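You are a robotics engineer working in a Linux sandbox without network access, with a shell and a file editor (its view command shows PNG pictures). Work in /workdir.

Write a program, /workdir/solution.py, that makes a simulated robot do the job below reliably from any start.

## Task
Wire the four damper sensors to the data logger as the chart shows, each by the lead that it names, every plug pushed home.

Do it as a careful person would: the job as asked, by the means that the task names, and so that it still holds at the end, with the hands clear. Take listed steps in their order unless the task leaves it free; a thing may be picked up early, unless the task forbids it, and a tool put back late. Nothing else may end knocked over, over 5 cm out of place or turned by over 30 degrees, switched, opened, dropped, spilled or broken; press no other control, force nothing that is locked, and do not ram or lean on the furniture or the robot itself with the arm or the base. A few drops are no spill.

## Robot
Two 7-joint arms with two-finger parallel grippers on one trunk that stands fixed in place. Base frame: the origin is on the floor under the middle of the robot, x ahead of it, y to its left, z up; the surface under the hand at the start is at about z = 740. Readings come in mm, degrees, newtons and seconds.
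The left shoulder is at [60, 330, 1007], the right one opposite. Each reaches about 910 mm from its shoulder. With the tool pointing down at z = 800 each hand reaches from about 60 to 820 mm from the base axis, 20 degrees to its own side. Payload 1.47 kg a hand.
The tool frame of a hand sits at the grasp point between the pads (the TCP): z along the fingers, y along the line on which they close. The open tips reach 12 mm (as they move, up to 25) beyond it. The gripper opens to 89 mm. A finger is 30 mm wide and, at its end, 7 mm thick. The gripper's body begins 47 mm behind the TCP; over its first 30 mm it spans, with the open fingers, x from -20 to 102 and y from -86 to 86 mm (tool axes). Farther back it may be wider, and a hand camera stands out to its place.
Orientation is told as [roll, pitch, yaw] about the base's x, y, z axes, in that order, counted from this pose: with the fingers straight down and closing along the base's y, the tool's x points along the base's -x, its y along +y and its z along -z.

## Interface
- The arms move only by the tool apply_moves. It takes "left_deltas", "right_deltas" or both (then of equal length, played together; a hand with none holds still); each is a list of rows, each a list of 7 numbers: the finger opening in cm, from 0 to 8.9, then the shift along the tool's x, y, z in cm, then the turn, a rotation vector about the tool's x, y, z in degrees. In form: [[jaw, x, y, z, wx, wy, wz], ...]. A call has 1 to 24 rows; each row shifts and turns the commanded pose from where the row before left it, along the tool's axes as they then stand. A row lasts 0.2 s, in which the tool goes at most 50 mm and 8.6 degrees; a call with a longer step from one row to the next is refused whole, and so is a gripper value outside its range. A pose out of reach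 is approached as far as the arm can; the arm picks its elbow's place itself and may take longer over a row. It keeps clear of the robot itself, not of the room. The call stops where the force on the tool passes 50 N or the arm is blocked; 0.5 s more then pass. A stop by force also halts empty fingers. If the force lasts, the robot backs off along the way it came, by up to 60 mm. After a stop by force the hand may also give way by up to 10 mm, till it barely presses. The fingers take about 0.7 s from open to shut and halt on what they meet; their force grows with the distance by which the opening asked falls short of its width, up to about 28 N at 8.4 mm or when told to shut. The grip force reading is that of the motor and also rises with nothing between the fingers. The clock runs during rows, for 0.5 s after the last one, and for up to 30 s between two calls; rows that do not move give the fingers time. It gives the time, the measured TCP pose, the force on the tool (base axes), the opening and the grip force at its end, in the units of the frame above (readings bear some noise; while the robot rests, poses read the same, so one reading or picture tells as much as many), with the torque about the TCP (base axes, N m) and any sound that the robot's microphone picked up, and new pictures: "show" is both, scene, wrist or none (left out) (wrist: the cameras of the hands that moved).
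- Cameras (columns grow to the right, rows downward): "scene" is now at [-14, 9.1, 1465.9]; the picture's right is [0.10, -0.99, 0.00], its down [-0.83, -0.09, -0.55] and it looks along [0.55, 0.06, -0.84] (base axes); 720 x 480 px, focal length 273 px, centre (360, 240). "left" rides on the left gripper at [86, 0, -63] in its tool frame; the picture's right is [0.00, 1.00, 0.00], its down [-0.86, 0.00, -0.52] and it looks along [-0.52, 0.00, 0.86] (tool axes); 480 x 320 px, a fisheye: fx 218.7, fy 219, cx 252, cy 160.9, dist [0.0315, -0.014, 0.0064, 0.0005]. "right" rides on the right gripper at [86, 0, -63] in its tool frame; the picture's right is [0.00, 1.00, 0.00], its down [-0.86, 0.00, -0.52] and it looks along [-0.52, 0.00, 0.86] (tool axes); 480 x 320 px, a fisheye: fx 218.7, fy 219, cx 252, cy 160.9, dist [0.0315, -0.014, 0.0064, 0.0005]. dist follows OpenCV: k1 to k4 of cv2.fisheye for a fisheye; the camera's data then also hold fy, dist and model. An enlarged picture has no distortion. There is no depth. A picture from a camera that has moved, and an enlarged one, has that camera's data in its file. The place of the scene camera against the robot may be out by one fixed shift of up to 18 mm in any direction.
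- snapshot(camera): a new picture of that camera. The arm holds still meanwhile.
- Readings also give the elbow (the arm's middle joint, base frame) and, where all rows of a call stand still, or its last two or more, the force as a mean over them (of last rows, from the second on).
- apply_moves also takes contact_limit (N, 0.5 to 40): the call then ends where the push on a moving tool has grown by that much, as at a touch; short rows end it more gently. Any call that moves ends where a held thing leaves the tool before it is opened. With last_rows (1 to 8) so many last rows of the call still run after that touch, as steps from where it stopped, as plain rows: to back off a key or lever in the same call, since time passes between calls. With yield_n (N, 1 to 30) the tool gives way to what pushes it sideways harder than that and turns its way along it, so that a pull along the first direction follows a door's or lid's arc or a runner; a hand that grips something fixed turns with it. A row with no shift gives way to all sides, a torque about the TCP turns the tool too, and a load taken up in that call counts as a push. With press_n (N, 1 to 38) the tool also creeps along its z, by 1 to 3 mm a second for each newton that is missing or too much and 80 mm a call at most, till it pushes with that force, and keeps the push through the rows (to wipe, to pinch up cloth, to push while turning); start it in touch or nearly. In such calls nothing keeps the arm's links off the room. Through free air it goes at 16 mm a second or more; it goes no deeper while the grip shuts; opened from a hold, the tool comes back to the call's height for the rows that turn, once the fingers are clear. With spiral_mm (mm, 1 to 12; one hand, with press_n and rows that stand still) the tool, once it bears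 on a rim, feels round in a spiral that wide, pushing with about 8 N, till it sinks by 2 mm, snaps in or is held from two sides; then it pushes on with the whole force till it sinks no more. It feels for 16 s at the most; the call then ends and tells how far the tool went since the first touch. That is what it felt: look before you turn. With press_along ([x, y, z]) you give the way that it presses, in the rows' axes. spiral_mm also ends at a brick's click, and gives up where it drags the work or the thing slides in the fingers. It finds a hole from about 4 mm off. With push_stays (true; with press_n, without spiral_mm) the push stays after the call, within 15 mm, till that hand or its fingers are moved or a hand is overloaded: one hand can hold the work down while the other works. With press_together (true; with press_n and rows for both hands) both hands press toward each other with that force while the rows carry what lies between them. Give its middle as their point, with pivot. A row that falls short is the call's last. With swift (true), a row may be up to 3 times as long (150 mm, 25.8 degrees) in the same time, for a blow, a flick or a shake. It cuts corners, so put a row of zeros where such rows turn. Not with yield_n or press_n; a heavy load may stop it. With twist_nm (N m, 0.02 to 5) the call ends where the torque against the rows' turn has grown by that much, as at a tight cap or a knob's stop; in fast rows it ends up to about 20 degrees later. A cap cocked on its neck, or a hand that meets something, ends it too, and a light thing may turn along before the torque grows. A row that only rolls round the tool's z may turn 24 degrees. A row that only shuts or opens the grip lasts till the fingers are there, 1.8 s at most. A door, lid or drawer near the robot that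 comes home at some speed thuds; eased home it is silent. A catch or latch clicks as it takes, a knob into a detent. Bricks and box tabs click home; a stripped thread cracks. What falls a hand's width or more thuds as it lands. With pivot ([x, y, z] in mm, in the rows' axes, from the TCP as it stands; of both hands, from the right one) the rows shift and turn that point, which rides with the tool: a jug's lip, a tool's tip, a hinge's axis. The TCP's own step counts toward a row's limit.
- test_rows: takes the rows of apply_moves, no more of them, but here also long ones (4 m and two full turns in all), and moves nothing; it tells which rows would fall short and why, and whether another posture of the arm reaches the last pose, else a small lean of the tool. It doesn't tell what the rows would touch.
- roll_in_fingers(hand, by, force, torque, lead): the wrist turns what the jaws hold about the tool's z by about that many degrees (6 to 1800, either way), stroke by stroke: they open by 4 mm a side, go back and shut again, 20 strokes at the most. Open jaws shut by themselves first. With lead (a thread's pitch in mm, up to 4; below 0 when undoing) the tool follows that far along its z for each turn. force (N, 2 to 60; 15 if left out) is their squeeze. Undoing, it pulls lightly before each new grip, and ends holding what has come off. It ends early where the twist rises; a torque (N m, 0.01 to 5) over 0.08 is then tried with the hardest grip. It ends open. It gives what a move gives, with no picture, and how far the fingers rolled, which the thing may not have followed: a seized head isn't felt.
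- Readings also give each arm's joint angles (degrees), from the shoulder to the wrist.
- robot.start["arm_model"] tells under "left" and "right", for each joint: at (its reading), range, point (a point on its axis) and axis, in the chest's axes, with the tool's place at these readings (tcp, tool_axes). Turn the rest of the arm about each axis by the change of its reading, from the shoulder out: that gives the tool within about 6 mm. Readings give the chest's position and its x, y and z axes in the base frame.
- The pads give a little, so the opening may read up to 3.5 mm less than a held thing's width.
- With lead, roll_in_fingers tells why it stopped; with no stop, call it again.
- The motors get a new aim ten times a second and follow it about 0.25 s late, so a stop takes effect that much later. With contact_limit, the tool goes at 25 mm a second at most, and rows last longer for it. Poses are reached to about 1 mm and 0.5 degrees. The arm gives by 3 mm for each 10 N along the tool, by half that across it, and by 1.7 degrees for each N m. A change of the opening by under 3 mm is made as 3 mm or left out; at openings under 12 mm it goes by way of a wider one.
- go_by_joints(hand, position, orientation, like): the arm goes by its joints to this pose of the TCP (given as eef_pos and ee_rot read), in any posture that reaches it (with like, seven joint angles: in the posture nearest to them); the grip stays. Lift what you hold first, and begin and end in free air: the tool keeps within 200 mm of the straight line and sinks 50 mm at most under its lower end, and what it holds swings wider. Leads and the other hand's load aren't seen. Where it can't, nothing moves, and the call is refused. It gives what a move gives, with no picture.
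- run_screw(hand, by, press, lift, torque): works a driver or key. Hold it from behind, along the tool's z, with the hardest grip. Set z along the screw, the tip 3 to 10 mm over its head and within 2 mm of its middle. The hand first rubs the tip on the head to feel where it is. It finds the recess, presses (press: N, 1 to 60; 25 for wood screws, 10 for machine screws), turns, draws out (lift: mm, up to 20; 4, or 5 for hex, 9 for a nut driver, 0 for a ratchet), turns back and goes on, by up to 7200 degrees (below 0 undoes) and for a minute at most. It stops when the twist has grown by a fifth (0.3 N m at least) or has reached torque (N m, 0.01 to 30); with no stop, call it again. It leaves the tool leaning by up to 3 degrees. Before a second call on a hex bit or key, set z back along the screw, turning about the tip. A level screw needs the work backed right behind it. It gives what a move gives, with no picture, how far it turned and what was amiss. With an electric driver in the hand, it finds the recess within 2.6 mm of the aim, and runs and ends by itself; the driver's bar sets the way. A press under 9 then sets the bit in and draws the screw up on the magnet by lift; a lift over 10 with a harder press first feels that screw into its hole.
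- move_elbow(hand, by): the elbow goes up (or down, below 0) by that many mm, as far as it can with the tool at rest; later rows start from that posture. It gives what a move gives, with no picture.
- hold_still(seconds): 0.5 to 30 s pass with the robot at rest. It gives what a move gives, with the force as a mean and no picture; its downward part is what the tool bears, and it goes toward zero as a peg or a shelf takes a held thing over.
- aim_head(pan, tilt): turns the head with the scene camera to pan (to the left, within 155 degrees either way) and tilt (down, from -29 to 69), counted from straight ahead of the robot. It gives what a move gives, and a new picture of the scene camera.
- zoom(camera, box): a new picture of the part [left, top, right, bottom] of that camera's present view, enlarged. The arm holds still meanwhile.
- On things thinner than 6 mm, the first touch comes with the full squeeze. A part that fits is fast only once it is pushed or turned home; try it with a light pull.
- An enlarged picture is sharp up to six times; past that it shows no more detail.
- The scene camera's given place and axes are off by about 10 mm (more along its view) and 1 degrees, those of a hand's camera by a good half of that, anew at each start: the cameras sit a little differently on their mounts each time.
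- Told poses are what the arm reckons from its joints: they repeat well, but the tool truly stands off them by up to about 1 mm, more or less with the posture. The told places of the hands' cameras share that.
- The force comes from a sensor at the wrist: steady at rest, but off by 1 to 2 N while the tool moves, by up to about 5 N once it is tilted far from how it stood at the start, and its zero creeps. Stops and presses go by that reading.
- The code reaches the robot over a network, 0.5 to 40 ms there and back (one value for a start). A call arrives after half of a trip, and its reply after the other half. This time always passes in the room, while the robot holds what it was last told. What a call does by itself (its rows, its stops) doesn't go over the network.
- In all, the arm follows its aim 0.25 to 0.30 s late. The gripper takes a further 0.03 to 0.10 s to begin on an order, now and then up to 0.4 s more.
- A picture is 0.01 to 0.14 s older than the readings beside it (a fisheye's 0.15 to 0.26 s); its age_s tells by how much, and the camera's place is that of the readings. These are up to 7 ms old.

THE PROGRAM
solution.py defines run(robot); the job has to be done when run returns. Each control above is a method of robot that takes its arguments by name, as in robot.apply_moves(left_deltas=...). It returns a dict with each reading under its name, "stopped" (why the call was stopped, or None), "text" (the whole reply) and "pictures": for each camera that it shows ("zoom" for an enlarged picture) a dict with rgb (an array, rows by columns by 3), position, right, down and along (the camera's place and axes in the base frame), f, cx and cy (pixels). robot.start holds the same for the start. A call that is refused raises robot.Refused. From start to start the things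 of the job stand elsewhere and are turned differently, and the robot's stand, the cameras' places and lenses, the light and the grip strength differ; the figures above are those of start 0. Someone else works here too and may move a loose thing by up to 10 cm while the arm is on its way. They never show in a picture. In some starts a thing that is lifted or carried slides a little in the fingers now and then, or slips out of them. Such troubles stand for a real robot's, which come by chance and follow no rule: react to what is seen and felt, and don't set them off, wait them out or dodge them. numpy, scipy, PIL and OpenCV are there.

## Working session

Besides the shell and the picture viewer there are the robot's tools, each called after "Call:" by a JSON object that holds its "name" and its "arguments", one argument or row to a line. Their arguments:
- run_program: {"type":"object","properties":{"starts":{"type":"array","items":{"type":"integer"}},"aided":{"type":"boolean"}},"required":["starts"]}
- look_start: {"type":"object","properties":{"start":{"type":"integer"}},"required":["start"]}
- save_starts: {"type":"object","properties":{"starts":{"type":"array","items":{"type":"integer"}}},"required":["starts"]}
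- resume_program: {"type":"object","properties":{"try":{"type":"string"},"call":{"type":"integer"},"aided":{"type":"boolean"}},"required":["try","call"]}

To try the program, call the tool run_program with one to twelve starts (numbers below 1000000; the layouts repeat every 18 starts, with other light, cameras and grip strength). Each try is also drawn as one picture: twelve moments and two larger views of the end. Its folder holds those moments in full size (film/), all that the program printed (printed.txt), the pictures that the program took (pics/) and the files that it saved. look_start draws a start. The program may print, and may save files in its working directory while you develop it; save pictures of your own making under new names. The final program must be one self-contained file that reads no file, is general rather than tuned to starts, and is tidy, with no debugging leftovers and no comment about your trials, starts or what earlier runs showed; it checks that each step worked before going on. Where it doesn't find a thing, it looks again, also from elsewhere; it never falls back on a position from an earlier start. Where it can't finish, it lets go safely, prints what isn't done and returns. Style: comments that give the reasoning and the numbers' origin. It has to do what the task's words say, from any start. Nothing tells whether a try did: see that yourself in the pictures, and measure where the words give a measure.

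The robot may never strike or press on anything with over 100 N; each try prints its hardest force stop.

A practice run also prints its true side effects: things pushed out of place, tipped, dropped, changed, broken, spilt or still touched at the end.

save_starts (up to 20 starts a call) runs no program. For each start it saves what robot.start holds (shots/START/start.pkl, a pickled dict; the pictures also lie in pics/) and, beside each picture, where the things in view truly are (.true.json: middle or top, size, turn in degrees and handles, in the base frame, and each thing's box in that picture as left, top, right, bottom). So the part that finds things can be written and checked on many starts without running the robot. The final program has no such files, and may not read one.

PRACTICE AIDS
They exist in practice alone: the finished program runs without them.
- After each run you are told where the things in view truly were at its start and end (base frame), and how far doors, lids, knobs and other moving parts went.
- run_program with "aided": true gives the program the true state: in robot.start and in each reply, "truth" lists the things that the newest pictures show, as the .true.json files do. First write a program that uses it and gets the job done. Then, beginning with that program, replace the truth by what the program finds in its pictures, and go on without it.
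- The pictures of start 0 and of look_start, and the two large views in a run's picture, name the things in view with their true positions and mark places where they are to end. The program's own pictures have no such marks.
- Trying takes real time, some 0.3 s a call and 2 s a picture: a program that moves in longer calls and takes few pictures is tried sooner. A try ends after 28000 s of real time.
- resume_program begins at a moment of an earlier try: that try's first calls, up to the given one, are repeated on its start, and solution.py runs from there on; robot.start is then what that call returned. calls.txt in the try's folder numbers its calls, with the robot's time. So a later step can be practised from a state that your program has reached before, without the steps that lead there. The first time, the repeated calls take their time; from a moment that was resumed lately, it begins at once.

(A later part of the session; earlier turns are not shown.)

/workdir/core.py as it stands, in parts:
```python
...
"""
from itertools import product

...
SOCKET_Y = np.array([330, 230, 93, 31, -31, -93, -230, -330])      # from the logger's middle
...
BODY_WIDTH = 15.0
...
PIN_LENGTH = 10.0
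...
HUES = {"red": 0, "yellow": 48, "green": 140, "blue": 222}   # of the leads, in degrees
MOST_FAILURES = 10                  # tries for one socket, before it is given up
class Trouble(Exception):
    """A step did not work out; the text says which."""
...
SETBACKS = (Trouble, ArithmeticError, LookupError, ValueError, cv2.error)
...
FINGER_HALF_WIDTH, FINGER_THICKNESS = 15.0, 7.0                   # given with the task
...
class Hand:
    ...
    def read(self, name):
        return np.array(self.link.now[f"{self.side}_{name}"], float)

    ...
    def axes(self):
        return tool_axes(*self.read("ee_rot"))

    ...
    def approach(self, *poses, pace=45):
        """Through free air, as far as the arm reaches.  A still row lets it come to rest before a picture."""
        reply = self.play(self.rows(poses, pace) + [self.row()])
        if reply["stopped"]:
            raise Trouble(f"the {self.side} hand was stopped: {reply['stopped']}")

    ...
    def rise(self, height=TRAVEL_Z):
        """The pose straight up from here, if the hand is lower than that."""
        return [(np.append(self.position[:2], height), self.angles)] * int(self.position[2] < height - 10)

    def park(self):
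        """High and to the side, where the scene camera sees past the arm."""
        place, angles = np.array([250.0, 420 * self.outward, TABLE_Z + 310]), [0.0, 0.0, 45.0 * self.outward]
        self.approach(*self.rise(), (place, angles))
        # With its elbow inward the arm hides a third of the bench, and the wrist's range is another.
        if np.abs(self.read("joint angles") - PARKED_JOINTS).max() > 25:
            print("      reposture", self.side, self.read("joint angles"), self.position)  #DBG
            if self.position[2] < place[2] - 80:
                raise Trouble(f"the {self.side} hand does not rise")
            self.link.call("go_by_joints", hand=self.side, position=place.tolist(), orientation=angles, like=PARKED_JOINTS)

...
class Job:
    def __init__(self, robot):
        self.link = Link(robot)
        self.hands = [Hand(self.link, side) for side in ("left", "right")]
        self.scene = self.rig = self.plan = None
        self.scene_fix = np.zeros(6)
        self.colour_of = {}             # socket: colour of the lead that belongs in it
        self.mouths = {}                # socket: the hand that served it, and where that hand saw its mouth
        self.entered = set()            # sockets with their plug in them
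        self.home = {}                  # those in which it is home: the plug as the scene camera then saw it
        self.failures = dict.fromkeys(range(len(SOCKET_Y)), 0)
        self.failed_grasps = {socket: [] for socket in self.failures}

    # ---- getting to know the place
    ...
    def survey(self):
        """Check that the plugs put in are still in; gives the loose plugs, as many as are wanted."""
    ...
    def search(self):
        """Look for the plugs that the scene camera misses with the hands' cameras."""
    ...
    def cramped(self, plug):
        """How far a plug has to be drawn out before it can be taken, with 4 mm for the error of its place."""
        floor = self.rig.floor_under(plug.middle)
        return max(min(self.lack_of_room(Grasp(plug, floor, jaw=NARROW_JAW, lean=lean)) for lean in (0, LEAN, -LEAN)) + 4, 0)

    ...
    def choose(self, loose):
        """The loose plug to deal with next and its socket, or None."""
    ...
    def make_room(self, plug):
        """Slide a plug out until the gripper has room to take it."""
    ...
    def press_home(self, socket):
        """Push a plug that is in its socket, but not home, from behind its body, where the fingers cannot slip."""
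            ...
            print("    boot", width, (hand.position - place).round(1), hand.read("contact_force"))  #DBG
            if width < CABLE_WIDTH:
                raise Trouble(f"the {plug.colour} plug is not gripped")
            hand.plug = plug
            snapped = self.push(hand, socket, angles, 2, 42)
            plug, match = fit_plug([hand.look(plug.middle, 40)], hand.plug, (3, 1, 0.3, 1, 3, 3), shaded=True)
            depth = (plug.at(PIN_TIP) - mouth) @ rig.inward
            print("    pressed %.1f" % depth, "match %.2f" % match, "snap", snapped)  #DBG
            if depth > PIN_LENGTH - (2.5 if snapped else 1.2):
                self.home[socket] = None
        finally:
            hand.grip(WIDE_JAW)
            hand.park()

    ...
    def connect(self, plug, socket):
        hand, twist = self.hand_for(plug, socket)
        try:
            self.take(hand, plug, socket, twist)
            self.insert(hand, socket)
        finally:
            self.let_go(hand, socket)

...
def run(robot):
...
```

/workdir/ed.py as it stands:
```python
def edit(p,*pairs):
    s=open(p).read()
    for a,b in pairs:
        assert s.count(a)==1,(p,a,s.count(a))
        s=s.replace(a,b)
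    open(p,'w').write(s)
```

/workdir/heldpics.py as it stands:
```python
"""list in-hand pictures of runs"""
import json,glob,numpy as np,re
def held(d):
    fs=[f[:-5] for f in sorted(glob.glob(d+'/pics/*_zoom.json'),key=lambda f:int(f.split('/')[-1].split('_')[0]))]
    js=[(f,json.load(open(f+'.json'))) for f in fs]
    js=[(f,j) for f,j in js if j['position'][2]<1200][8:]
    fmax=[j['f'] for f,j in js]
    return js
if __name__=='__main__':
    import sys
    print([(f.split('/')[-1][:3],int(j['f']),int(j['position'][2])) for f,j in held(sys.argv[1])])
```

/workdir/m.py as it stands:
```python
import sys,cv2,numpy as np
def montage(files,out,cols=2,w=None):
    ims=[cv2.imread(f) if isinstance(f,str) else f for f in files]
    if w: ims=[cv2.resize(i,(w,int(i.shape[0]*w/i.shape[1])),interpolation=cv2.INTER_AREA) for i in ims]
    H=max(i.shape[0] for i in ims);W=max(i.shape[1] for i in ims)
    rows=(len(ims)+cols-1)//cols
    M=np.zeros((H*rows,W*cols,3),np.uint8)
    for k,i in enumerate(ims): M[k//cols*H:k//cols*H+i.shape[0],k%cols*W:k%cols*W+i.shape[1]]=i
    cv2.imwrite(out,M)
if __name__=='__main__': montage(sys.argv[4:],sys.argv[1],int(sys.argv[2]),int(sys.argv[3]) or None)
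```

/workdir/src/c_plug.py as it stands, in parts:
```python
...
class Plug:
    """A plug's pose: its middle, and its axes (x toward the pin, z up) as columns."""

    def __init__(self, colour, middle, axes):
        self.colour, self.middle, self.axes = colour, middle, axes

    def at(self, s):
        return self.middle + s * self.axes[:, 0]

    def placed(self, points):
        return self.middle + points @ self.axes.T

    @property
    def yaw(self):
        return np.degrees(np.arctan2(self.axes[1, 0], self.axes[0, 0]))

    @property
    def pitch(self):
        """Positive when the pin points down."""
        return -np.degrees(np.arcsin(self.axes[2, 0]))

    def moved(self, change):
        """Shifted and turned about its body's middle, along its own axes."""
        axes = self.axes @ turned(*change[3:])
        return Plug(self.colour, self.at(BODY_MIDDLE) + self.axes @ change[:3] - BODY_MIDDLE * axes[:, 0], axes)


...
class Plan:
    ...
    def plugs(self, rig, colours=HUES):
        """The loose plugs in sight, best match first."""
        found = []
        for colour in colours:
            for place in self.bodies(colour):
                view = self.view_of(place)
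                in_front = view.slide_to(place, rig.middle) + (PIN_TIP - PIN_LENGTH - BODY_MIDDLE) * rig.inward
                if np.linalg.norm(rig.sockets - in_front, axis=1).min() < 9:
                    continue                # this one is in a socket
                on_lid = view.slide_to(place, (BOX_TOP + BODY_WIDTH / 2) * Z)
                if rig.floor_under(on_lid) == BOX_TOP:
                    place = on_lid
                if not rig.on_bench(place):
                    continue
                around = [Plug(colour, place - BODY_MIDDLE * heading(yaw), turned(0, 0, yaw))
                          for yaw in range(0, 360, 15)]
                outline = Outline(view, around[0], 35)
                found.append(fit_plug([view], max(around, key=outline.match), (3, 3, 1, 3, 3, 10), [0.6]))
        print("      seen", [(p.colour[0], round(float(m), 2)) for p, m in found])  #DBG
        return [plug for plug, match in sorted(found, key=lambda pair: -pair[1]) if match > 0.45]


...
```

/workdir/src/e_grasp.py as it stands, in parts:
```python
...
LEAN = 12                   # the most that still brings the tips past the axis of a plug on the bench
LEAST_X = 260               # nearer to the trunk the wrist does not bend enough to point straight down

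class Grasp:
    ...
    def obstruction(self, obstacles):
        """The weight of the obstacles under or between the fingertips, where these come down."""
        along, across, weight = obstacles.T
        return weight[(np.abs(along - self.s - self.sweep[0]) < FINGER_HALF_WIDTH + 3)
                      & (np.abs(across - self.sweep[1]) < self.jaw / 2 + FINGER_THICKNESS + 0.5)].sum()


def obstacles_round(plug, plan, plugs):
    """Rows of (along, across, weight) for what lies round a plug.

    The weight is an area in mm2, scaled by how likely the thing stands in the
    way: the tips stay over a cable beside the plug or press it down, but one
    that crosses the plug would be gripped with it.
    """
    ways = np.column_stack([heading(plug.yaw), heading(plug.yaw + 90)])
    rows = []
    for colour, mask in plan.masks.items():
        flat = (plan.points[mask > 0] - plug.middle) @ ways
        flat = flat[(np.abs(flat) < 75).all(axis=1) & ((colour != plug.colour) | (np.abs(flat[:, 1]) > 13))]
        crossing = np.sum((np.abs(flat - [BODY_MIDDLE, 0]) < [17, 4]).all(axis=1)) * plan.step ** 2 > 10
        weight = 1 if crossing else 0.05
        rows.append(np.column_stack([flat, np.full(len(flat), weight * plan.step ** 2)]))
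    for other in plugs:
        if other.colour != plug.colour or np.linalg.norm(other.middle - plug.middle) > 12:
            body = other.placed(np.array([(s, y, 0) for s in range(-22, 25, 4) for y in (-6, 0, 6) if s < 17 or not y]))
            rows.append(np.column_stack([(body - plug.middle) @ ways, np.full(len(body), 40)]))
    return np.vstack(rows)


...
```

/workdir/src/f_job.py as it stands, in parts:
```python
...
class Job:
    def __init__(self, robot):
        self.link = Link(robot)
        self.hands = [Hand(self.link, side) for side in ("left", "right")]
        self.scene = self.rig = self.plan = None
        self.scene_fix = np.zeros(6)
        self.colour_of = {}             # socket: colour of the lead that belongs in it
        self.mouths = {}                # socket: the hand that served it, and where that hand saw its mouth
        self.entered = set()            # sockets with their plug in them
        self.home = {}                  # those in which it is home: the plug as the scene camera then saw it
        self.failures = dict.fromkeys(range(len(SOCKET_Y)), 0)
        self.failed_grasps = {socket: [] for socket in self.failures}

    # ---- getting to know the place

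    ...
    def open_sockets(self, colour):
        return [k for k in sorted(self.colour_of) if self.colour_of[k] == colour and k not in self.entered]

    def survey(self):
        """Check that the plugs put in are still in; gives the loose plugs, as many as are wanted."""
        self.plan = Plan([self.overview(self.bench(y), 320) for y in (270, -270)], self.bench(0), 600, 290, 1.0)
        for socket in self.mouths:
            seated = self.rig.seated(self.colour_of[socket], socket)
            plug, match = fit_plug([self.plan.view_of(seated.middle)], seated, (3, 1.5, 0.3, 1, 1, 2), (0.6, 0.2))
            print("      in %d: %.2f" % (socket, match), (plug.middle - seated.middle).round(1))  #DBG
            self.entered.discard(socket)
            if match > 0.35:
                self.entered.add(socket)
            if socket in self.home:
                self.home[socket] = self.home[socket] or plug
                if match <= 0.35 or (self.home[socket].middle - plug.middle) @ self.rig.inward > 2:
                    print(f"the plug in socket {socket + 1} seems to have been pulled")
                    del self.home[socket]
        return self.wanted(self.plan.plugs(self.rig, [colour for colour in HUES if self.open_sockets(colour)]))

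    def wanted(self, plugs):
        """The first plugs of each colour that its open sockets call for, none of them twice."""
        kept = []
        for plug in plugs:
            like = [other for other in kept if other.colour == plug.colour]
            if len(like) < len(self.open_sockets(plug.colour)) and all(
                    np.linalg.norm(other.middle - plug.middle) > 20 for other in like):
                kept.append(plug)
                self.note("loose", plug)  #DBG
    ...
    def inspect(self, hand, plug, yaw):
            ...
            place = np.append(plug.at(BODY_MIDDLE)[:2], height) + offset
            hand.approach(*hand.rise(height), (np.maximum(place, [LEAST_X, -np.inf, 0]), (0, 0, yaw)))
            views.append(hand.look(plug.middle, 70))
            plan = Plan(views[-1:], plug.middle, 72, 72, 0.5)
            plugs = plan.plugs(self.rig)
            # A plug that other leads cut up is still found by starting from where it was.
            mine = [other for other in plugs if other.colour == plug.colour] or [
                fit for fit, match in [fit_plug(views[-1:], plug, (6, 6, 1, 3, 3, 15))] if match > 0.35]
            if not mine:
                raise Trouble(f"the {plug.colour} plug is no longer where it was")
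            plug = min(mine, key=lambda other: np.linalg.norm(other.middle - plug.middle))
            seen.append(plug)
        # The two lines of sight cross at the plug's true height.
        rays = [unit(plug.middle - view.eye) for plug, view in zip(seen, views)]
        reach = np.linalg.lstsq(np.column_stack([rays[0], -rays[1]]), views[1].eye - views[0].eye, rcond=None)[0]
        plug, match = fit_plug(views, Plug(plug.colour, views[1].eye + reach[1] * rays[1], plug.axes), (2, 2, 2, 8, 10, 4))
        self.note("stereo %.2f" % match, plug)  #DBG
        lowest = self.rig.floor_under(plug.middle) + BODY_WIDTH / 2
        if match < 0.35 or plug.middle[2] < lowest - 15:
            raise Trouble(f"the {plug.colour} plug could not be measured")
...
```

```bash
cd /workdir && sed -n 172,240p runs/016_start18/printed.txt | grep -v "  in [0-9]\|seen" | cut -c1-170; echo; sed -n 280,320p runs/016_start29/printed.txt | grep -v "  in [0-9]\|seen" | cut -c1-170; cat grasps.py | head -30
```

```text
      loose green [400.5 400.7 748.3] d 109 yaw 98 pitch -1.6 err [-1.5 -0.3  1.3] tilt 90
      loose red [418.2 379.6 748.2] d 91 yaw 94 pitch -4.2 err [-1.8  0.6  1.2] tilt 90
      loose yellow [360.1 302.1 747.3] d 149 yaw 109 pitch 0.5 err [-0.9 -0.9  0.3] tilt 90
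      loose green [ 433.5 -138.3  747.3] d 76 yaw -88 pitch 0.4 err [-0.5 -0.3  0.3] tilt 90
      loose red [ 336.8 -153.8  747.8] d 172 yaw -100 pitch -1.8 err [-0.2 -0.8  0.8] tilt 90
  t 199.0 entered [1, 3, 5] home [1, 3, 5]
      costs [('r', 4, 248), ('r', 7, 484), ('y', 0, 529), ('g', 2, 306), ('g', 6, 591)]
  taking red 4
      stereo 1.09 red [419.3 379.9 745.5] d 90 yaw 92 pitch -3.5 err [-0.7  0.9 -1.5] tilt 90
    grasp s -7.0 jaw 26.0 sweep (0, -20) bite 2.3 in way 0 (plain 247) lack -2 [ 0. -0. 92.]
      STOP apply_moves stopped in row 15 (left hand): the force on the tool changed by as much as was asked; the commanded pose now l
    met something [ 0.3 -0.8  0.1] [ 0.1 -0.1  9.8]
trying again: something lies in the way of the red plug
      loose green [401.  400.8 747.8] d 109 yaw 98 pitch -0.8 err [-1.  -0.2  0.8] tilt 90
      loose red [418.4 379.5 748.2] d 91 yaw 93 pitch -3.3 err [-1.6  0.5  1.2] tilt 90
      loose yellow [360.2 302.  747.3] d 149 yaw 109 pitch 0.4 err [-0.8 -1.   0.3] tilt 90
      loose green [ 433.3 -138.3  747.8] d 76 yaw -89 pitch -0.2 err [-0.7 -0.3  0.8] tilt 90
      loose red [ 337.2 -154.   747.3] d 172 yaw -99 pitch -0.6 err [ 0.2 -1.   0.3] tilt 90
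  t 213.3 entered [1, 3, 5] home [1, 3, 5]
      costs [('r', 4, 338), ('r', 7, 484), ('y', 0, 529), ('g', 2, 306), ('g', 6, 591)]
  taking green 2
      stereo 1.05 green [401.1 398.2 749.9] d 108 yaw 96 pitch -1.2 err [-0.9 -2.8  2.9] tilt 90
    grasp s -7.0 jaw 26.0 sweep (0, 20) bite 2.3 in way 0 (plain 488) lack -39 [ 0. -0. 96.]
      STOP apply_moves stopped in row 15 (left hand): the force on the tool changed by as much as was asked; the commanded pose now l
    met something [ 0.3 -0.6  1.6] [ 1.3 -0.1  9.8]
trying again: something lies in the way of the green plug
      loose green [400.7 401.  748.2] d 109 yaw 98 pitch -1.7 err [-1.3  0.   1.2] tilt 90
      loose red [418.4 379.7 747.8] d 91 yaw 93 pitch -3.2 err [-0.6  0.7  0.8] tilt 90
      loose yellow [360.1 302.1 747.4] d 149 yaw 109 pitch 0.6 err [-0.9 -0.9  0.4] tilt 90
      loose green [ 433.6 -138.3  747.4] d 76 yaw -89 pitch -0.2 err [-0.4 -0.3  0.4] tilt 90
      loose red [ 336.8 -153.9  747.7] d 172 yaw -100 pitch -1.3 err [-0.2 -0.9  0.7] tilt 90
  t 228.3 entered [1, 3, 5] home [1, 3, 5]
      costs [('r', 4, 338), ('r', 7, 484), ('y', 0, 529), ('g', 2, 336), ('g', 6, 592)]
  taking green 2
      stereo 1.10 green [401.2 400.  747.1] d 108 yaw 97 pitch -2.9 err [-0.8 -1.   0.1] tilt 90
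    grasp s -7.0 jaw 26.0 sweep (30, 0) bite 2.3 in way 0 (plain 408) lack -39 [ 0. -0. 97.]
    gripped 15.1 bite 2.4 28.2
      held 0.65 cov 0.00 [-7.8  0.4 23.1] (-1.2) green [400.9 400.1 837.6] d 109 yaw 97 pitch -1.2 err [-0.1 -0.9 -0.4] tilt 90
    carried [-0.3 -0.5 -0.3] 15.1
      STOP apply_moves stopped in row 5 (left hand): the force on the tool changed by as much as was asked; the commanded pose now li
      held 0.89 cov 0.00 [-7.9  0.4 22.7] (-1.4) green [483.  143.2 776.9] d 26 yaw 1 pitch -0.9 err [ 0.   0.2 -0.1] tilt 90
    touched True [-0.8 -0.9 -0.3] tip [ 0.6  0.7 -7.7] mouth [ 0.6  0.6 -0.7] 0.86
      push 1.7 [-4.2  0.7  3.2] [0.4 0.3] 0.1  
      push 2.6 [-7.6  1.5  3.9] [0.4 0.4] 0.3  
      push 3.7 [-10.3   1.1   3.3] [0.2 0.6] 0.3  
      push 4.6 [-13.2   0.1   1.5] [0.3 0.3] 0.3  
      push 5.5 [-17.3   0.3   2.3] [0.4 0.5] 0.2  
      push 9.1 [-15.1   0.9   1.3] [0.3 0.5] 0.0 snap 
      push 9.3 [-19.8   1.4   2.7] [0.2 0.4] 0.4  
      push 9.4 [-24.4   1.2   3.1] [0.2 0.5] 0.7  
      held 0.93 cov 0.00 [-8.5  0.3 23. ] (-2.8) green [493.  143.3 784.3] d 16 yaw 0 pitch -1.4 err [-0.   0.3 -0.7] tilt 90
    judged 10.0 snap True [-1.7 -0.7  2. ]

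      loose green [ 363.4 -257.6  747.3] d 94 yaw -71 pitch -0.7 err [-2.6  0.4  0.3] tilt 90
      loose red [ 381.3 -246.   747.3] d 76 yaw -45 pitch -0.7 err [-2.7 -0.  -0.7] tilt 86
  t 304.4 entered [0, 1, 2, 3, 4, 5] home [0, 1, 2, 3, 4, 5]
      costs [('r', 7, 465), ('g', 6, 318)]
  taking green 6
      stereo 1.06 green [ 366.6 -256.6  748.5] d 91 yaw -69 pitch -2.1 err [0.6 1.4 1.5] tilt 90
    grasp s -7.0 jaw 26.0 sweep (0, -20) bite 2.3 in way 0 (plain 691) lack -23 [  0.  -0. -69.]
      STOP apply_moves stopped in row 15 (right hand): the force on the tool changed by as much as was asked; the commanded pose now 
    met something [-0.5  0.2  2.8] [0.1 0.5 9.6]
trying again: something lies in the way of the green plug
      loose green [ 363.7 -257.4  747.6] d 93 yaw -68 pitch -0.4 err [-2.3  0.6  0.6] tilt 90
      loose red [ 383.7 -244.8  747.5] d 74 yaw -45 pitch 0.6 err [-2.3  0.2 -0.5] tilt 87
  t 318.7 entered [0, 1, 2, 3, 4, 5] home [0, 1, 2, 3, 4, 5]
      costs [('r', 7, 464), ('g', 6, 357)]
  taking green 6
      stereo 1.10 green [ 366.9 -258.3  745.9] d 90 yaw -68 pitch -3.8 err [ 0.9 -0.3 -1.1] tilt 90
    grasp s -7.0 jaw 26.0 sweep (30, 0) bite 2.3 in way 0 (plain 487) lack -12 [  0.  -0. -68.]
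    gripped 14.7 bite 2.4 27.7
      held 0.71 cov 0.00 [-9.6  0.8 23.4] (-2.6) green [ 368.  -259.7  836.7] d 89 yaw -68 pitch -0.9 err [ 1.  -0.7 -1.3] tilt 90
    carried [0.2 0.2 0.1] 15.2
      STOP apply_moves stopped in row 6 (right hand): the force on the tool changed by as much as was asked; the commanded pose now l
      held 0.65 cov 0.00 [-8.1  0.3 23.5] (-6.2) green [ 432.6 -180.1  776.7] d 25 yaw -0 pitch -4.0 err [-0.4 -0.1 -0.3] tilt 94
    touched True [0.  0.3 0.1] tip [ 2.1 -0.5 -6.4] mouth [ 2.1 -0.  -1. ] 0.94
      push 2.4 [-4.1 -0.3  3.8] [0.1 0.7] 4.0  
      push 3.7 [-7.  -0.6  4.1] [-0.1  0.6] 4.2  
      push 4.4 [-9.4 -0.2  1.6] [-0.1  0.8] 4.7  
      push 5.5 [-12.7   0.2   1.9] [0.1 0.7] 4.2  
      push 7.7 [-11.3   0.5  -2.3] [-0.2  0.6] 4.0  
      push 9.6 [-14.1   0.7   0.1] [-0.1  0.6] 4.3 snap 
      push 9.6 [-21.2  -0.5   3.3] [-0.1  0.7] 4.0  
"""top views before each grasp with a non-plain choice or a failure"""
import sys,re,cv2
from heldpics import held
from m import montage
ims=[]
for d in sys.argv[1:]:
    js=[(f,j) for f,j in held(d) if 500<j['f']<650 and j['position'][2]>905]
    L=open(d+'/printed.txt').read().split('\n'); k=-1; last=None
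    # inspect pictures come in pairs, except when the first one fails
    tops=[f for (a,ja),(f,j) in zip(js,js[1:]) if int(f.split('/')[-1].split('_')[0])-int(a.split('/')[-1].split('_')[0])<=3 and j['f']>ja['f']]
    for i,l in enumerate(L):
        if l.strip().startswith('stereo'): k+=1
        m=re.search(r'grasp s (\S+) jaw (\S+) sweep \((.*?)\) bite (\S+) in way (\d+) \(plain (\d+)\)',l)
        if m and k<len(tops):
            res=L[i+1].strip()[:22]
            ok=res.startswith('gripped 1') 
            if m[3]!='0, 0' or not ok or int(m[6])>30:
                im=cv2.imread(tops[k]+'.png')[70:420,65:415].copy()
                for r,t in enumerate((d[5:]+' '+tops[k].split('/')[-1][:3],f's{m[1]} j{m[2]} ({m[3]}) b{m[4]}',res)): cv2.putText(im,t,(3,18+20*r),0,.55,(255,255,255),2)
                ims.append(im)
print(len(ims)); montage(ims[:20],'v/a.png',5,320)
```

```bash
cd /workdir && python - <<'E'
from ed import edit
edit('src/e_grasp.py',
('''        along, across, weight = obstacles.T
        return weight[(np.abs(along - self.s - self.sweep[0]) < FINGER_HALF_WIDTH + 3)
                      & (np.abs(across - self.sweep[1]) < self.jaw / 2 + FINGER_THICKNESS + 0.5)].sum()
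''','''        def under(offset):
            size = FINGER_HALF_WIDTH + 3, self.jaw / 2 + FINGER_THICKNESS + 0.5
            return (np.abs(obstacles[:, :2] - (self.s, 0) - offset) < size).all(axis=1)

        weight = obstacles[:, 2]
        # A sweep from the side passes over a neighbouring plug, which thus stays in the way.
        return weight[under(self.sweep) | under((0, 0)) & (weight == PLUG_WEIGHT) & bool(self.sweep[1])].sum()
'''),
("np.full(len(body), 40)]))","np.full(len(body), PLUG_WEIGHT)]))"),
("LEAST_X = 260 ","PLUG_WEIGHT = 40            # as an obstacle, of each 24 mm2 of another plug: it does not give way\nLEAST_X = 260 "))
edit('src/f_job.py',
('''        self.failed_grasps = {socket: [] for socket in self.failures}
''','''        self.failed_grasps = {socket: [] for socket in self.failures}
        self.mirages = []               # plugs that the scene camera saw, and a hand camera did not
'''),
('''        return self.wanted(self.plan.plugs(self.rig, [colour for colour in HUES if self.open_sockets(colour)]))

    def wanted(self, plugs):
        """The first plugs of each colour that its open sockets call for, none of them twice."""
        kept = []
        for plug in plugs:
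            like = [other for other in kept if other.colour == plug.colour]
            if len(like) < len(self.open_sockets(plug.colour)) and all(
                    np.linalg.norm(other.middle - plug.middle) > 20 for other in like):
''','''        plugs = self.plan.plugs(self.rig, [colour for colour in HUES if self.open_sockets(colour)])
        return self.wanted(plug for plug in plugs if not plug.among(self.mirages))

    def wanted(self, plugs):
        """The first plugs of each colour that its open sockets call for, none of them twice."""
        kept = []
        for plug in plugs:
            like = [other for other in kept if other.colour == plug.colour]
            if len(like) < len(self.open_sockets(plug.colour)) and not plug.among(like):
'''),
('''            if not mine:
                raise Trouble(f"the {plug.colour} plug is no longer where it was")
''','''            if not mine:
                self.mirages.append(plug)
                raise Trouble(f"the {plug.colour} plug is no longer where it was")
'''),
('''        found = []
        for hand in self.hands:
            hand.jaw = 89.0
''','''        found, self.mirages = [], []
        for hand in self.hands:
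            hand.jaw = 89.0
'''))
edit('src/c_plug.py',
('''    @property
    def yaw(self):
        return np.degrees(np.arctan2(self.axes[1, 0], self.axes[0, 0]))
''','''    def among(self, plugs):
        """Whether one of these is the same plug: two lie at least a body's width apart."""
        return any(other.colour == self.colour and np.linalg.norm(other.middle - self.middle) < BODY_WIDTH - 2
                   for other in plugs)

    @property
    def yaw(self):
        return np.degrees(np.arctan2(self.axes[1, 0], self.axes[0, 0]))
'''))
edit('src/e_grasp.py',
("        if other.colour != plug.colour or np.linalg.norm(other.middle - plug.middle) > 12:","        if not other.among([plug]):"))
E
grep -n "def wire" -A48 src/f_job.py
```

```text
464:    def wire(self):
465-        """One step at a time, each after a new look at the bench: the leads move each other."""
466-        for _ in range(100):
467-            loose = self.survey()
468-            print("  t", self.link.now["time_s"], "entered", sorted(self.entered), "home", sorted(self.home))  #DBG
469-            if len(self.home) == len(SOCKET_Y): return  #DBG
470-            if self.link.now["time_s"] > 1000: return  #DBG
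471-            unsure = [k for k in self.entered if k not in self.home and self.failures[k] < MOST_FAILURES]
472-            socket = None
473-            try:
474-                if unsure:
475-                    socket = unsure[0]
476-                    print("  pressing", socket)  #DBG
477-                    self.failures[socket] += 1
478-                    self.press_home(socket)
479-                    continue
480-                if len(self.entered) == len(SOCKET_Y):
481-                    return
482-                plug, socket = self.choose(loose) or self.choose(self.search()) or (None, None)
483-                if plug is None:
484-                    return
485-                if self.cramped(plug):
486-                    print("  sliding out", plug.colour, socket)  #DBG
487-                    self.make_room(plug)
488-                else:
489-                    print("  taking", plug.colour, socket)  #DBG
490-                    self.connect(plug, socket)
491-            except SETBACKS as trouble:
492-                import traceback; isinstance(trouble, Trouble) or traceback.print_exc()  #DBG
493-                print("trying again:", trouble)
494-                if socket is None:
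495-                    raise
496-                self.failures[socket] += 1
497-
498-
499-def run(robot):
500-    job = Job(robot)
501-    try:
502-        job.prepare()
503-        job.wire()
504-    except SETBACKS as trouble:
505-        print("stopped:", trouble)
506-    for socket in range(len(SOCKET_Y)):
507-        if socket not in job.home:
508-            print(f"not done: socket {socket + 1} from the left has no plug pushed home")
509-    if len(job.home) == len(SOCKET_Y):
510-        print("all four leads are plugged in and pushed home")
```

```bash
cd /workdir && python - <<'E'
from ed import edit
edit('src/c_plug.py',
('''        """Whether one of these is the same plug: two lie at least a body's width apart."""
        return any(other.colour == self.colour and np.linalg.norm(other.middle - self.middle) < BODY_WIDTH - 2
                   for other in plugs)
''','''        """Whether one of these is the same plug, which two fits may place up to a body's length apart."""
        return any(other.colour == self.colour and np.linalg.norm(other.middle - self.middle) < 20 for other in plugs)
'''))
s=open('src/f_job.py').read()
a=s.index('    def wire(self):'); b=s.index('def run(robot):')
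s=s[:a]+'''    def next_step(self):
        """After a new look at the bench: the plug to deal with (None if it is in) and its socket, or None."""
        loose = self.survey()
        print("  t", self.link.now["time_s"], "entered", sorted(self.entered), "home", sorted(self.home))  #DBG
        if self.link.now["time_s"] > 1100: return None  #DBG
        for socket in sorted(self.entered - set(self.home)):
            if self.failures[socket] < MOST_FAILURES:
                return None, socket
        if len(self.entered) < len(SOCKET_Y):
            return self.choose(loose) or self.choose(self.search())
        return None

    def wire(self):
        """One step at a time, each after a new look, as the leads move each other."""
        for _ in range(MOST_FAILURES * len(SOCKET_Y)):
            socket = None
            try:
                for hand in self.hands:
                    hand.park()
                step = self.next_step()
                if step is None:
                    return
                plug, socket = step
                print("  step", plug and plug.colour, socket, "cramped" if plug and self.cramped(plug) else "")  #DBG
                if plug is None:
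                    self.press_home(socket)
                elif self.cramped(plug):
                    self.make_room(plug)
                else:
                    self.connect(plug, socket)
            except SETBACKS as trouble:
                import traceback; isinstance(trouble, Trouble) or traceback.print_exc()  #DBG
                print("trying again:", trouble)
                self.failures[socket] += 1
                if self.failures[None] >= MOST_FAILURES:
                    raise Trouble("the bench could not be looked over")


'''+s[b:]
open('src/f_job.py','w').write(s)
edit('src/f_job.py',
('''        self.failures = dict.fromkeys(range(len(SOCKET_Y)), 0)
        self.failed_grasps = {socket: [] for socket in self.failures}
''','''        self.failures = Counter()       # for each socket; under None, those in looking over the bench
        self.failed_grasps = defaultdict(list)
'''),
('''            if depth > PIN_LENGTH - (2.5 if snapped else 1.2):
                self.home[socket] = None
        finally:''','''            if depth < PIN_LENGTH - (2.5 if snapped else 1.2):
                raise Trouble(f"the {plug.colour} plug does not go home")
            self.home[socket] = None
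        finally:'''))
edit('src/a_head.py',("from itertools import product","from collections import Counter, defaultdict\nfrom itertools import product"))
edit('src/d_hand.py',
('''        self.approach(*self.rise(), (place, angles))
        # With''','''        if np.linalg.norm(self.position - place) > 5:
            self.approach(*self.rise(), (place, angles))
        # With'''))
E
grep -n "park()" src/*.py; ./build.sh && python names.py core.py; cp core.py solution.py
```

```text
src/f_job.py:29:                    hand.park()
src/f_job.py:68:        hand.park()
src/f_job.py:115:            hand.park()
src/f_job.py:427:            hand.park()
src/f_job.py:455:        hand.park()
src/f_job.py:483:                    hand.park()
undefined set()
unknown attrs {'LOOKS', 'setter'}
unused ['run']
```

Call:
{"name": "run_program", "arguments": {
  "starts": [19,21,23,25,46,31,33,34,35,42,45],
  "aided": true
}}

```text
start 19: the program ran to its end; ended at 516 s after 435 calls; force stops 0; side effects: none; picture: runs/019_start19/film.png
truly, at the start (base frame, mm): yellow lead middle [454.0, -79.0, 743.0]; yellow plug middle [469.0, 191.0, 748.0], turned -96.0 degrees; yellow plug middle [446.0, -349.0, 747.0], turned -21.0 degrees; blue lead middle [483.0, 70.0, 744.0]; blue plug middle [414.0, 331.0, 747.0], turned -50.0 degrees; blue plug middle [537.0, -191.0, 747.0], turned -98.0 degrees; green lead middle [503.0, -117.0, 743.0]; green plug middle [527.0, 150.0, 747.0], turned -97.0 degrees; green plug middle [484.0, -384.0, 747.0], turned -87.0 degrees; red lead middle [397.0, -87.0, 743.0]; red plug middle [403.0, 182.0, 747.0], turned -87.0 degrees; red plug middle [391.0, -357.0, 747.0], turned -92.0 degrees; wiring chart middle [832.0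, -60.0, 923.0], turned -83.0 degrees
truly, at the end (base frame, mm): yellow lead middle [426.0, 77.0, 751.0]; yellow plug middle [539.0, 267.0, 747.0], turned -67.0 degrees; yellow plug middle [543.0, -19.0, 785.0], turned -123.0 degrees; blue lead middle [425.0, 20.0, 761.0]; blue plug middle [543.0, 180.0, 785.0], turned -17.0 degrees; blue plug middle [543.0, -143.0, 785.0], turned 74.0 degrees; green lead middle [427.0, -117.0, 758.0]; green plug middle [543.0, 43.0, 785.0], turned 43.0 degrees; green plug middle [543.0, -280.0, 785.0], turned -93.0 degrees; red lead middle [421.0, -228.0, 760.0]; red plug middle [543.0, -81.0, 785.0], turned 17.0 degrees; red plug middle [543.0, -380.0, 785.0], turned -123.0 degrees
.7   -8.5  144.6   -7.3   90.8 -149.8] [ 249.9 -418.6 1050.1]
      in 3: 1.04 [ 1.  -0.2  0.2]
      in 4: 1.04 [ 1.  -0.1  0.2]
      in 2: 1.04 [ 0.5 -0.4  0.2]
      in 0: -1.02 [-0.  -2.9 -0.3]
      in 1: 0.87 [-0.1 -0.3  0.1]
      in 5: 1.02 [ 1.  -0.1  0.2]
      in 6: 0.99 [0.2 0.1 0.2]
      seen [('r', 0.94), ('y', 0.97)]
      loose yellow [538.1 267.1 748.1] d 20 yaw 41 pitch -1.5 err [-0.9  0.1  1.1] tilt 90
      loose red [ 399.4 -380.4  747.5] d 159 yaw -43 pitch 0.6 err [-0.6 -0.4  0.5] tilt 90
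  t 468.9 entered [1, 2, 3, 4, 5, 6] home [1, 2, 3, 4, 5, 6]
      costs [('r', 7, 31)]
  step red 7 
      seen [('r', 1.09)]
      seen [('r', 1.11)]
      stereo 1.11 red [ 399.3 -380.2  745.7] d 159 yaw -43 pitch -3.4 err [-0.7 -0.2 -1.3] tilt 90
    grasp s -7.0 jaw 26.0 sweep (0, 0) bite 6.1 in way 0 (plain 0) lack -104 [  0.  -0. -43.]
    gripped 14.7 bite 5.6 27.5
      held 0.99 cov 0.00 [-8.5 -0.5 19.6] (-0.9) red [ 399.4 -381.2  840.5] d 159 yaw -42 pitch -0.2 err [-0.6 -0.2 -0.5] tilt 89
    carried [0.2 0.1 0.4] 15.4
      held 0.65 cov 0.00 [-8.8 -0.  19.7] (-1.1) red [ 533.9 -379.5  776.8] d 25 yaw 0 pitch -0.4 err [ 0.9 -0.5 -0.2] tilt 90
    touched True [-0.2  0.4  0.1] tip [ 2.5  0.  -8. ] mouth [ 2.5 -0.4 -0.7] 0.93
      push 1.2 [-6.2 -0.1  3.5] [ 0.8 -0.6] 0.2  
      push 4.2 [-5.1 -0.5  1.1] [0.1 0.4] 0.3  
      push 5.2 [-8.3 -0.5  2.1] [0.1 0.4] -0.1  
      push 8.1 [-9.  -0.1  0.9] [-0.   0.3] 0.1 snap 
      push 9.5 [-11.1  -0.9   0.3] [-0.1  0.5] 0.2  
      push 9.5 [-18.5  -1.7   3.8] [-0.   0.4] 0.3  
      push 9.5 [-22.5  -0.8   2.7] [-0.1  0.4] 0.5  
      held 0.61 cov 0.00 [-8.5 -0.2 19.4] (-1.3) red [ 543.1 -380.2  785.1] d 15 yaw 0 pitch -0.7 err [ 0.1 -0.2  0.1] tilt 90
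    judged 9.2 snap True [-2.7  0.2  1.5]
      in 3: 1.03 [ 1.  -0.   0.2]
      in 4: 1.05 [ 1.  -0.2  0.1]
      in 2: 1.03 [ 0.8 -0.5  0.2]
      in 0: -1.02 [-0.3 -3.7 -0.2]
      in 1: 0.88 [ 0.  -0.2  0.1]
      in 5: 1.03 [ 0.9 -0.1  0.2]
      in 6: 0.98 [0.7 0.1 0.1]
      in 7: 1.01 [0.4 0.6 0.2]
      seen [('y', 0.97)]
      loose yellow [538.3 267.3 747.6] d 20 yaw 41 pitch -0.5 err [-0.7  0.3  0.6] tilt 90
  t 499.8 entered [1, 2, 3, 4, 5, 6, 7] home [1, 2, 3, 4, 5, 6, 7]
      costs []
      seen [('y', 1.01)]
      seen [('y', 0.9)]
      seen []
      seen []
      loose yellow [539.3 264.3 748. ] d 19 yaw 42 pitch -2.0 err [ 0.3 -2.7  1. ] tilt 90
      costs []
not done: socket 1 from the left has no plug pushed home

start 21: the program ran to its end; ended at 361 s after 337 calls; force stops 0; side effects: none; picture: runs/019_start21/film.png
truly, at the start (base frame, mm): yellow lead middle [394.0, -145.0, 743.0]; yellow plug middle [398.0, 125.0, 747.0], turned -100.0 degrees; yellow plug middle [390.0, -415.0, 747.0], turned -84.0 degrees; blue lead middle [293.0, -96.0, 743.0]; blue plug middle [286.0, 174.0, 747.0], turned -85.0 degrees; blue plug middle [298.0, -365.0, 747.0], turned -95.0 degrees; green lead middle [471.0, 66.0, 743.0]; green plug middle [479.0, 336.0, 747.0], turned -101.0 degrees; green plug middle [465.0, -204.0, 747.0], turned -80.0 degrees; red lead middle [365.0, 57.0, 743.0]; red plug middle [375.0, 326.0, 747.0], turned -88.0 degrees; red plug middle [356.0, -213.0, 747.0], turned -93.0 degrees; wiring chart middle [770.0, 36.0, 923.0], turned -84.0 degrees
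truly, at the end (base frame, mm): yellow lead middle [395.0, 87.0, 765.0]; yellow plug middle [493.0, 280.0, 785.0], turned 40.0 degrees; yellow plug middle [493.0, -19.0, 785.0], turned 106.0 degrees; blue lead middle [375.0, 16.0, 762.0]; blue plug middle [493.0, 180.0, 785.0], turned 101.0 degrees; blue plug middle [493.0, -143.0, 785.0], turned -174.0 degrees; green lead middle [378.0, -115.0, 757.0]; green plug middle [493.0, 43.0, 785.0], turned -7.0 degrees; green plug middle [493.0, -279.0, 785.0], turned 81.0 degrees; red lead middle [385.0, -196.0, 763.0]; red plug middle [493.0, -81.0, 785.0], turned -30.0 degrees; red plug middle [493.0, -379.0, 785.0], turned -156.0 degrees
 1.4] [0.4 0.6] 0.6 snap 
      push 9.5 [-12.8   1.1   3. ] [0.5 0.6] 0.2  
      push 9.5 [-17.2   0.5   2.8] [0.5 0.5] 0.7  
      push 9.5 [-22.3   0.2   3.6] [0.5 0.5] 0.7  
      held 0.95 cov 0.00 [-6.5  0.1 19.9] (-3.3) yellow [493.2 280.2 784.2] d 18 yaw -0 pitch -2.0 err [ 0.2  0.2 -0.8] tilt 90
    judged 9.5 snap True [0.1 0.1 0.5]
      in 4: 1.06 [0.6 0.1 0.3]
      in 3: 1.04 [ 0.9 -0.8  0.2]
      in 7: 1.02 [0.1 0.8 0.1]
      in 2: 1.04 [ 0.7 -0.4  0.2]
      in 6: 1.00 [0.6 0.3 0.1]
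      in 5: 1.01 [ 0.1 -0.4  0.2]
      in 0: 1.02 [ 0.6 -0.2  0.2]
      seen [('b', 0.93)]
      loose blue [286.8 192.  748.1] d 224 yaw 61 pitch -0.1 err [0.8 2.  1.1] tilt 90
  t 328.6 entered [0, 2, 3, 4, 5, 6, 7] home [0, 2, 3, 4, 5, 6, 7]
      costs [('b', 1, 44)]
  step blue 1 
      seen [('b', 1.05)]
      seen [('b', 1.03)]
      stereo 1.05 blue [287.7 190.4 747.2] d 223 yaw 62 pitch -2.4 err [1.7 0.4 0.2] tilt 90
    grasp s -7.0 jaw 26.0 sweep (0, 0) bite 6.1 in way 0 (plain 0) lack -157 [ 0. -0. 62.]
    gripped 15.0 bite 6.0 28.0
      held 0.43 cov 0.00 [-7.  -1.  19.6] (-3.8) blue [289.2 189.9 840.5] d 221 yaw 61 pitch -1.8 err [ 1.2  0.9 -0.5] tilt 90
    carried [0.6 0.5 0.4] 15.0
      held 0.60 cov 0.00 [-5.8  0.  19.3] (-2.4) blue [483.3 182.8 776.6] d 27 yaw -0 pitch -1.1 err [ 0.3 -0.2 -0.4] tilt 90
    touched True [-0.1  0.7  0.9] tip [-0.3  1.3 -7.8] mouth [-0.3 -1.6 -0.6] 0.84
      push 2.1 [-5.7  1.5  4.3] [0.  0.8] -0.2  
      push 2.6 [-7.7  0.9  2.4] [-0.1  0.8] 0.2  
      push 3.8 [-11.    0.8   2.6] [0.  0.7] 0.4  
      push 4.3 [-14.    0.8   1.9] [0.  0.7] 0.0  
      push 5.4 [-19.    1.1   3. ] [0.1 0.7] 0.3  
      push 5.8 [-21.4  -0.1   2.1] [0.1 0.8] 0.0  
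      push 9.6 [-20.3   0.6   0.4] [0.1 0.9] -0.1 snap 
      push 9.6 [-25.    0.9   1.2] [0.1 0.7] 0.1  
      held 0.62 cov 0.00 [-5.9 -0.1 19.5] (-3.2) blue [492.9 179.9 784.4] d 18 yaw -0 pitch -1.5 err [-0.1 -0.1 -0.6] tilt 90
    judged 9.7 snap True [-2.6  0.4  1.8]
      reposture left [ -13.6  -55.2   -6.6  144.5   -5.6   90.4 -152.5] [ 250.   419.5 1050. ]
      in 4: 1.05 [ 0.8 -0.2  0.3]
      in 3: 1.05 [ 1.  -0.8  0.2]
      in 7: 1.01 [0.2 0.7 0.1]
      in 2: 1.04 [ 0.6 -0.5  0.1]
      in 6: 1.00 [0.3 0.  0.1]
      in 5: 1.00 [-0.1 -0.2  0.1]
      in 0: 1.02 [ 0.8 -0.2  0.1]
      in 1: 0.86 [ 0.3 -0.2 -0. ]
      seen []
  t 361.3 entered [0, 1, 2, 3, 4, 5, 6, 7] home [0, 1, 2, 3, 4, 5, 6, 7]
all four leads are plugged in and pushed home

start 23: the program ran to its end; ended at 334 s after 306 calls; force stops 0; side effects: none; picture: runs/019_start23/film.png
truly, at the start (base frame, mm): yellow lead middle [447.0, 25.0, 743.0]; yellow plug middle [460.0, 294.0, 747.0], turned -99.0 degrees; yellow plug middle [400.0, -239.0, 747.0], turned -97.0 degrees; blue lead middle [333.0, -25.0, 743.0]; blue plug middle [329.0, 245.0, 747.0], turned -86.0 degrees; blue plug middle [336.0, -295.0, 747.0], turned -96.0 degrees; green lead middle [489.0, -63.0, 744.0]; green plug middle [476.0, 206.0, 747.0], turned -99.0 degrees; green plug middle [497.0, -332.0, 747.0], turned -145.0 degrees; red lead middle [506.0, -124.0, 743.0]; red plug middle [533.0, 133.0, 747.0], turned -88.0 degrees; red plug middle [442.0, -379.0, 747.0], turned -95.0 degrees
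truly, at the end (base frame, mm): yellow lead middle [422.0, 123.0, 758.0]; yellow plug middle [543.0, 280.0, 785.0], turned 124.0 degrees; yellow plug middle [543.0, -19.0, 785.0], turned 168.0 degrees; blue lead middle [425.0, 20.0, 762.0]; blue plug middle [543.0, 180.0, 785.0], turned -7.0 degrees; blue plug middle [543.0, -143.0, 785.0], turned 130.0 degrees; green lead middle [427.0, -118.0, 759.0]; green plug middle [543.0, 43.0, 785.0], turned -17.0 degrees; green plug middle [543.0, -280.0, 785.0], turned 118.0 degrees; red lead middle [424.0, -222.0, 759.0]; red plug middle [543.0, -81.0, 785.0], turned 87.0 degrees; red plug middle [543.0, -380.0, 785.0], turned 143.0 degrees
 [-15.3  -0.1   1.8] [-0.   0.5] 0.4  
      push 9.3 [-21.3   0.7   4.5] [0.  0.5] 0.3  
      held 0.81 cov 0.00 [-8.8 -0.4 19.8] (-2.8) blue [542.3 180.  783.7] d 15 yaw -0 pitch -1.3 err [-0.7  0.  -1.3] tilt 91
    judged 9.5 snap True [-3.4  0.4  1.3]
      reposture left [  -7.5  -56.9  -10.1  145.    -8.4   91.3 -148. ] [ 247.2  417.2 1049.4]
      in 4: 1.03 [0.5 0.3 0.1]
      in 3: 1.04 [0.5 0.6 0.4]
      in 5: 1.01 [0.2 0.5 0.2]
      in 2: 1.03 [0.1 0.2 0.2]
      in 6: 0.99 [0.6 0.2 0.1]
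      in 7: 1.02 [0.2 0.1 0.3]
      in 1: 0.89 [-0.1  0.3 -0. ]
      seen [('y', 0.97)]
      loose yellow [465.5 330.6 747.6] d 91 yaw 52 pitch -0.4 err [-2.5 -0.4  0.6] tilt 90
  t 300.0 entered [1, 2, 3, 4, 5, 6, 7] home [1, 2, 3, 4, 5, 6, 7]
      costs [('y', 0, 18)]
  step yellow 0 
      seen [('y', 1.13)]
      seen [('y', 1.09)]
      stereo 1.06 yellow [466.7 329.2 748.8] d 90 yaw 53 pitch -1.3 err [-1.3 -1.8  1.8] tilt 90
    grasp s -7.0 jaw 26.0 sweep (0, 0) bite 6.1 in way 0 (plain 0) lack -28 [ 0. -0. 53.]
    gripped 15.2 bite 5.4 28.2
      held 1.02 cov 0.00 [-9.2 -0.7 20.7] (-2.8) yellow [468.7 331.6 839.2] d 88 yaw 53 pitch -1.4 err [ 0.7 -0.4 -1.8] tilt 90
    carried [-0.4  0.4 -0.7] 15.2
      held 0.94 cov 0.00 [-8.9 -0.2 19.9] (-3.2) yellow [532.7 281.1 776.9] d 24 yaw 0 pitch -0.6 err [-0.3  0.1 -1.1] tilt 90
    touched True [-0.6  0.4 -0.4] tip [ 3.1  1.1 -7.8] mouth [ 3.1 -0.2 -1.4] 0.90
      push 1.5 [-4.6  0.5  3.1] [0.2 0.8] 0.1  
      push 2.5 [-7.2  0.   2.3] [0.1 0.8] 0.4  
      push 3.8 [-10.5   0.2   3.1] [0.1 0.9] 0.1  
      push 4.1 [-13.7   0.1   2.8] [0.  0.4] 0.5  
      push 5.1 [-18.1   0.5   3.2] [0.3 0.6] 0.5  
      push 5.7 [-22.    0.    2.8] [0.1 0.7] 0.2  
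      push 9.8 [-17.8   0.3  -0.3] [0.  0.7] 0.2 snap 
      push 9.8 [-23.4   0.2   1.8] [0.  0.7] 0.5  
      held 0.92 cov 0.00 [-8.9  0.  20.3] (-1.9) yellow [542.5 280.2 783.9] d 14 yaw 0 pitch -0.6 err [-0.5  0.2 -1.1] tilt 90
    judged 9.8 snap True [-1.   0.1 -2.7]
      reposture left [  -7.5  -56.2  -10.6  144.8   -8.6   91.  -148.4] [ 248.6  420.1 1048.4]
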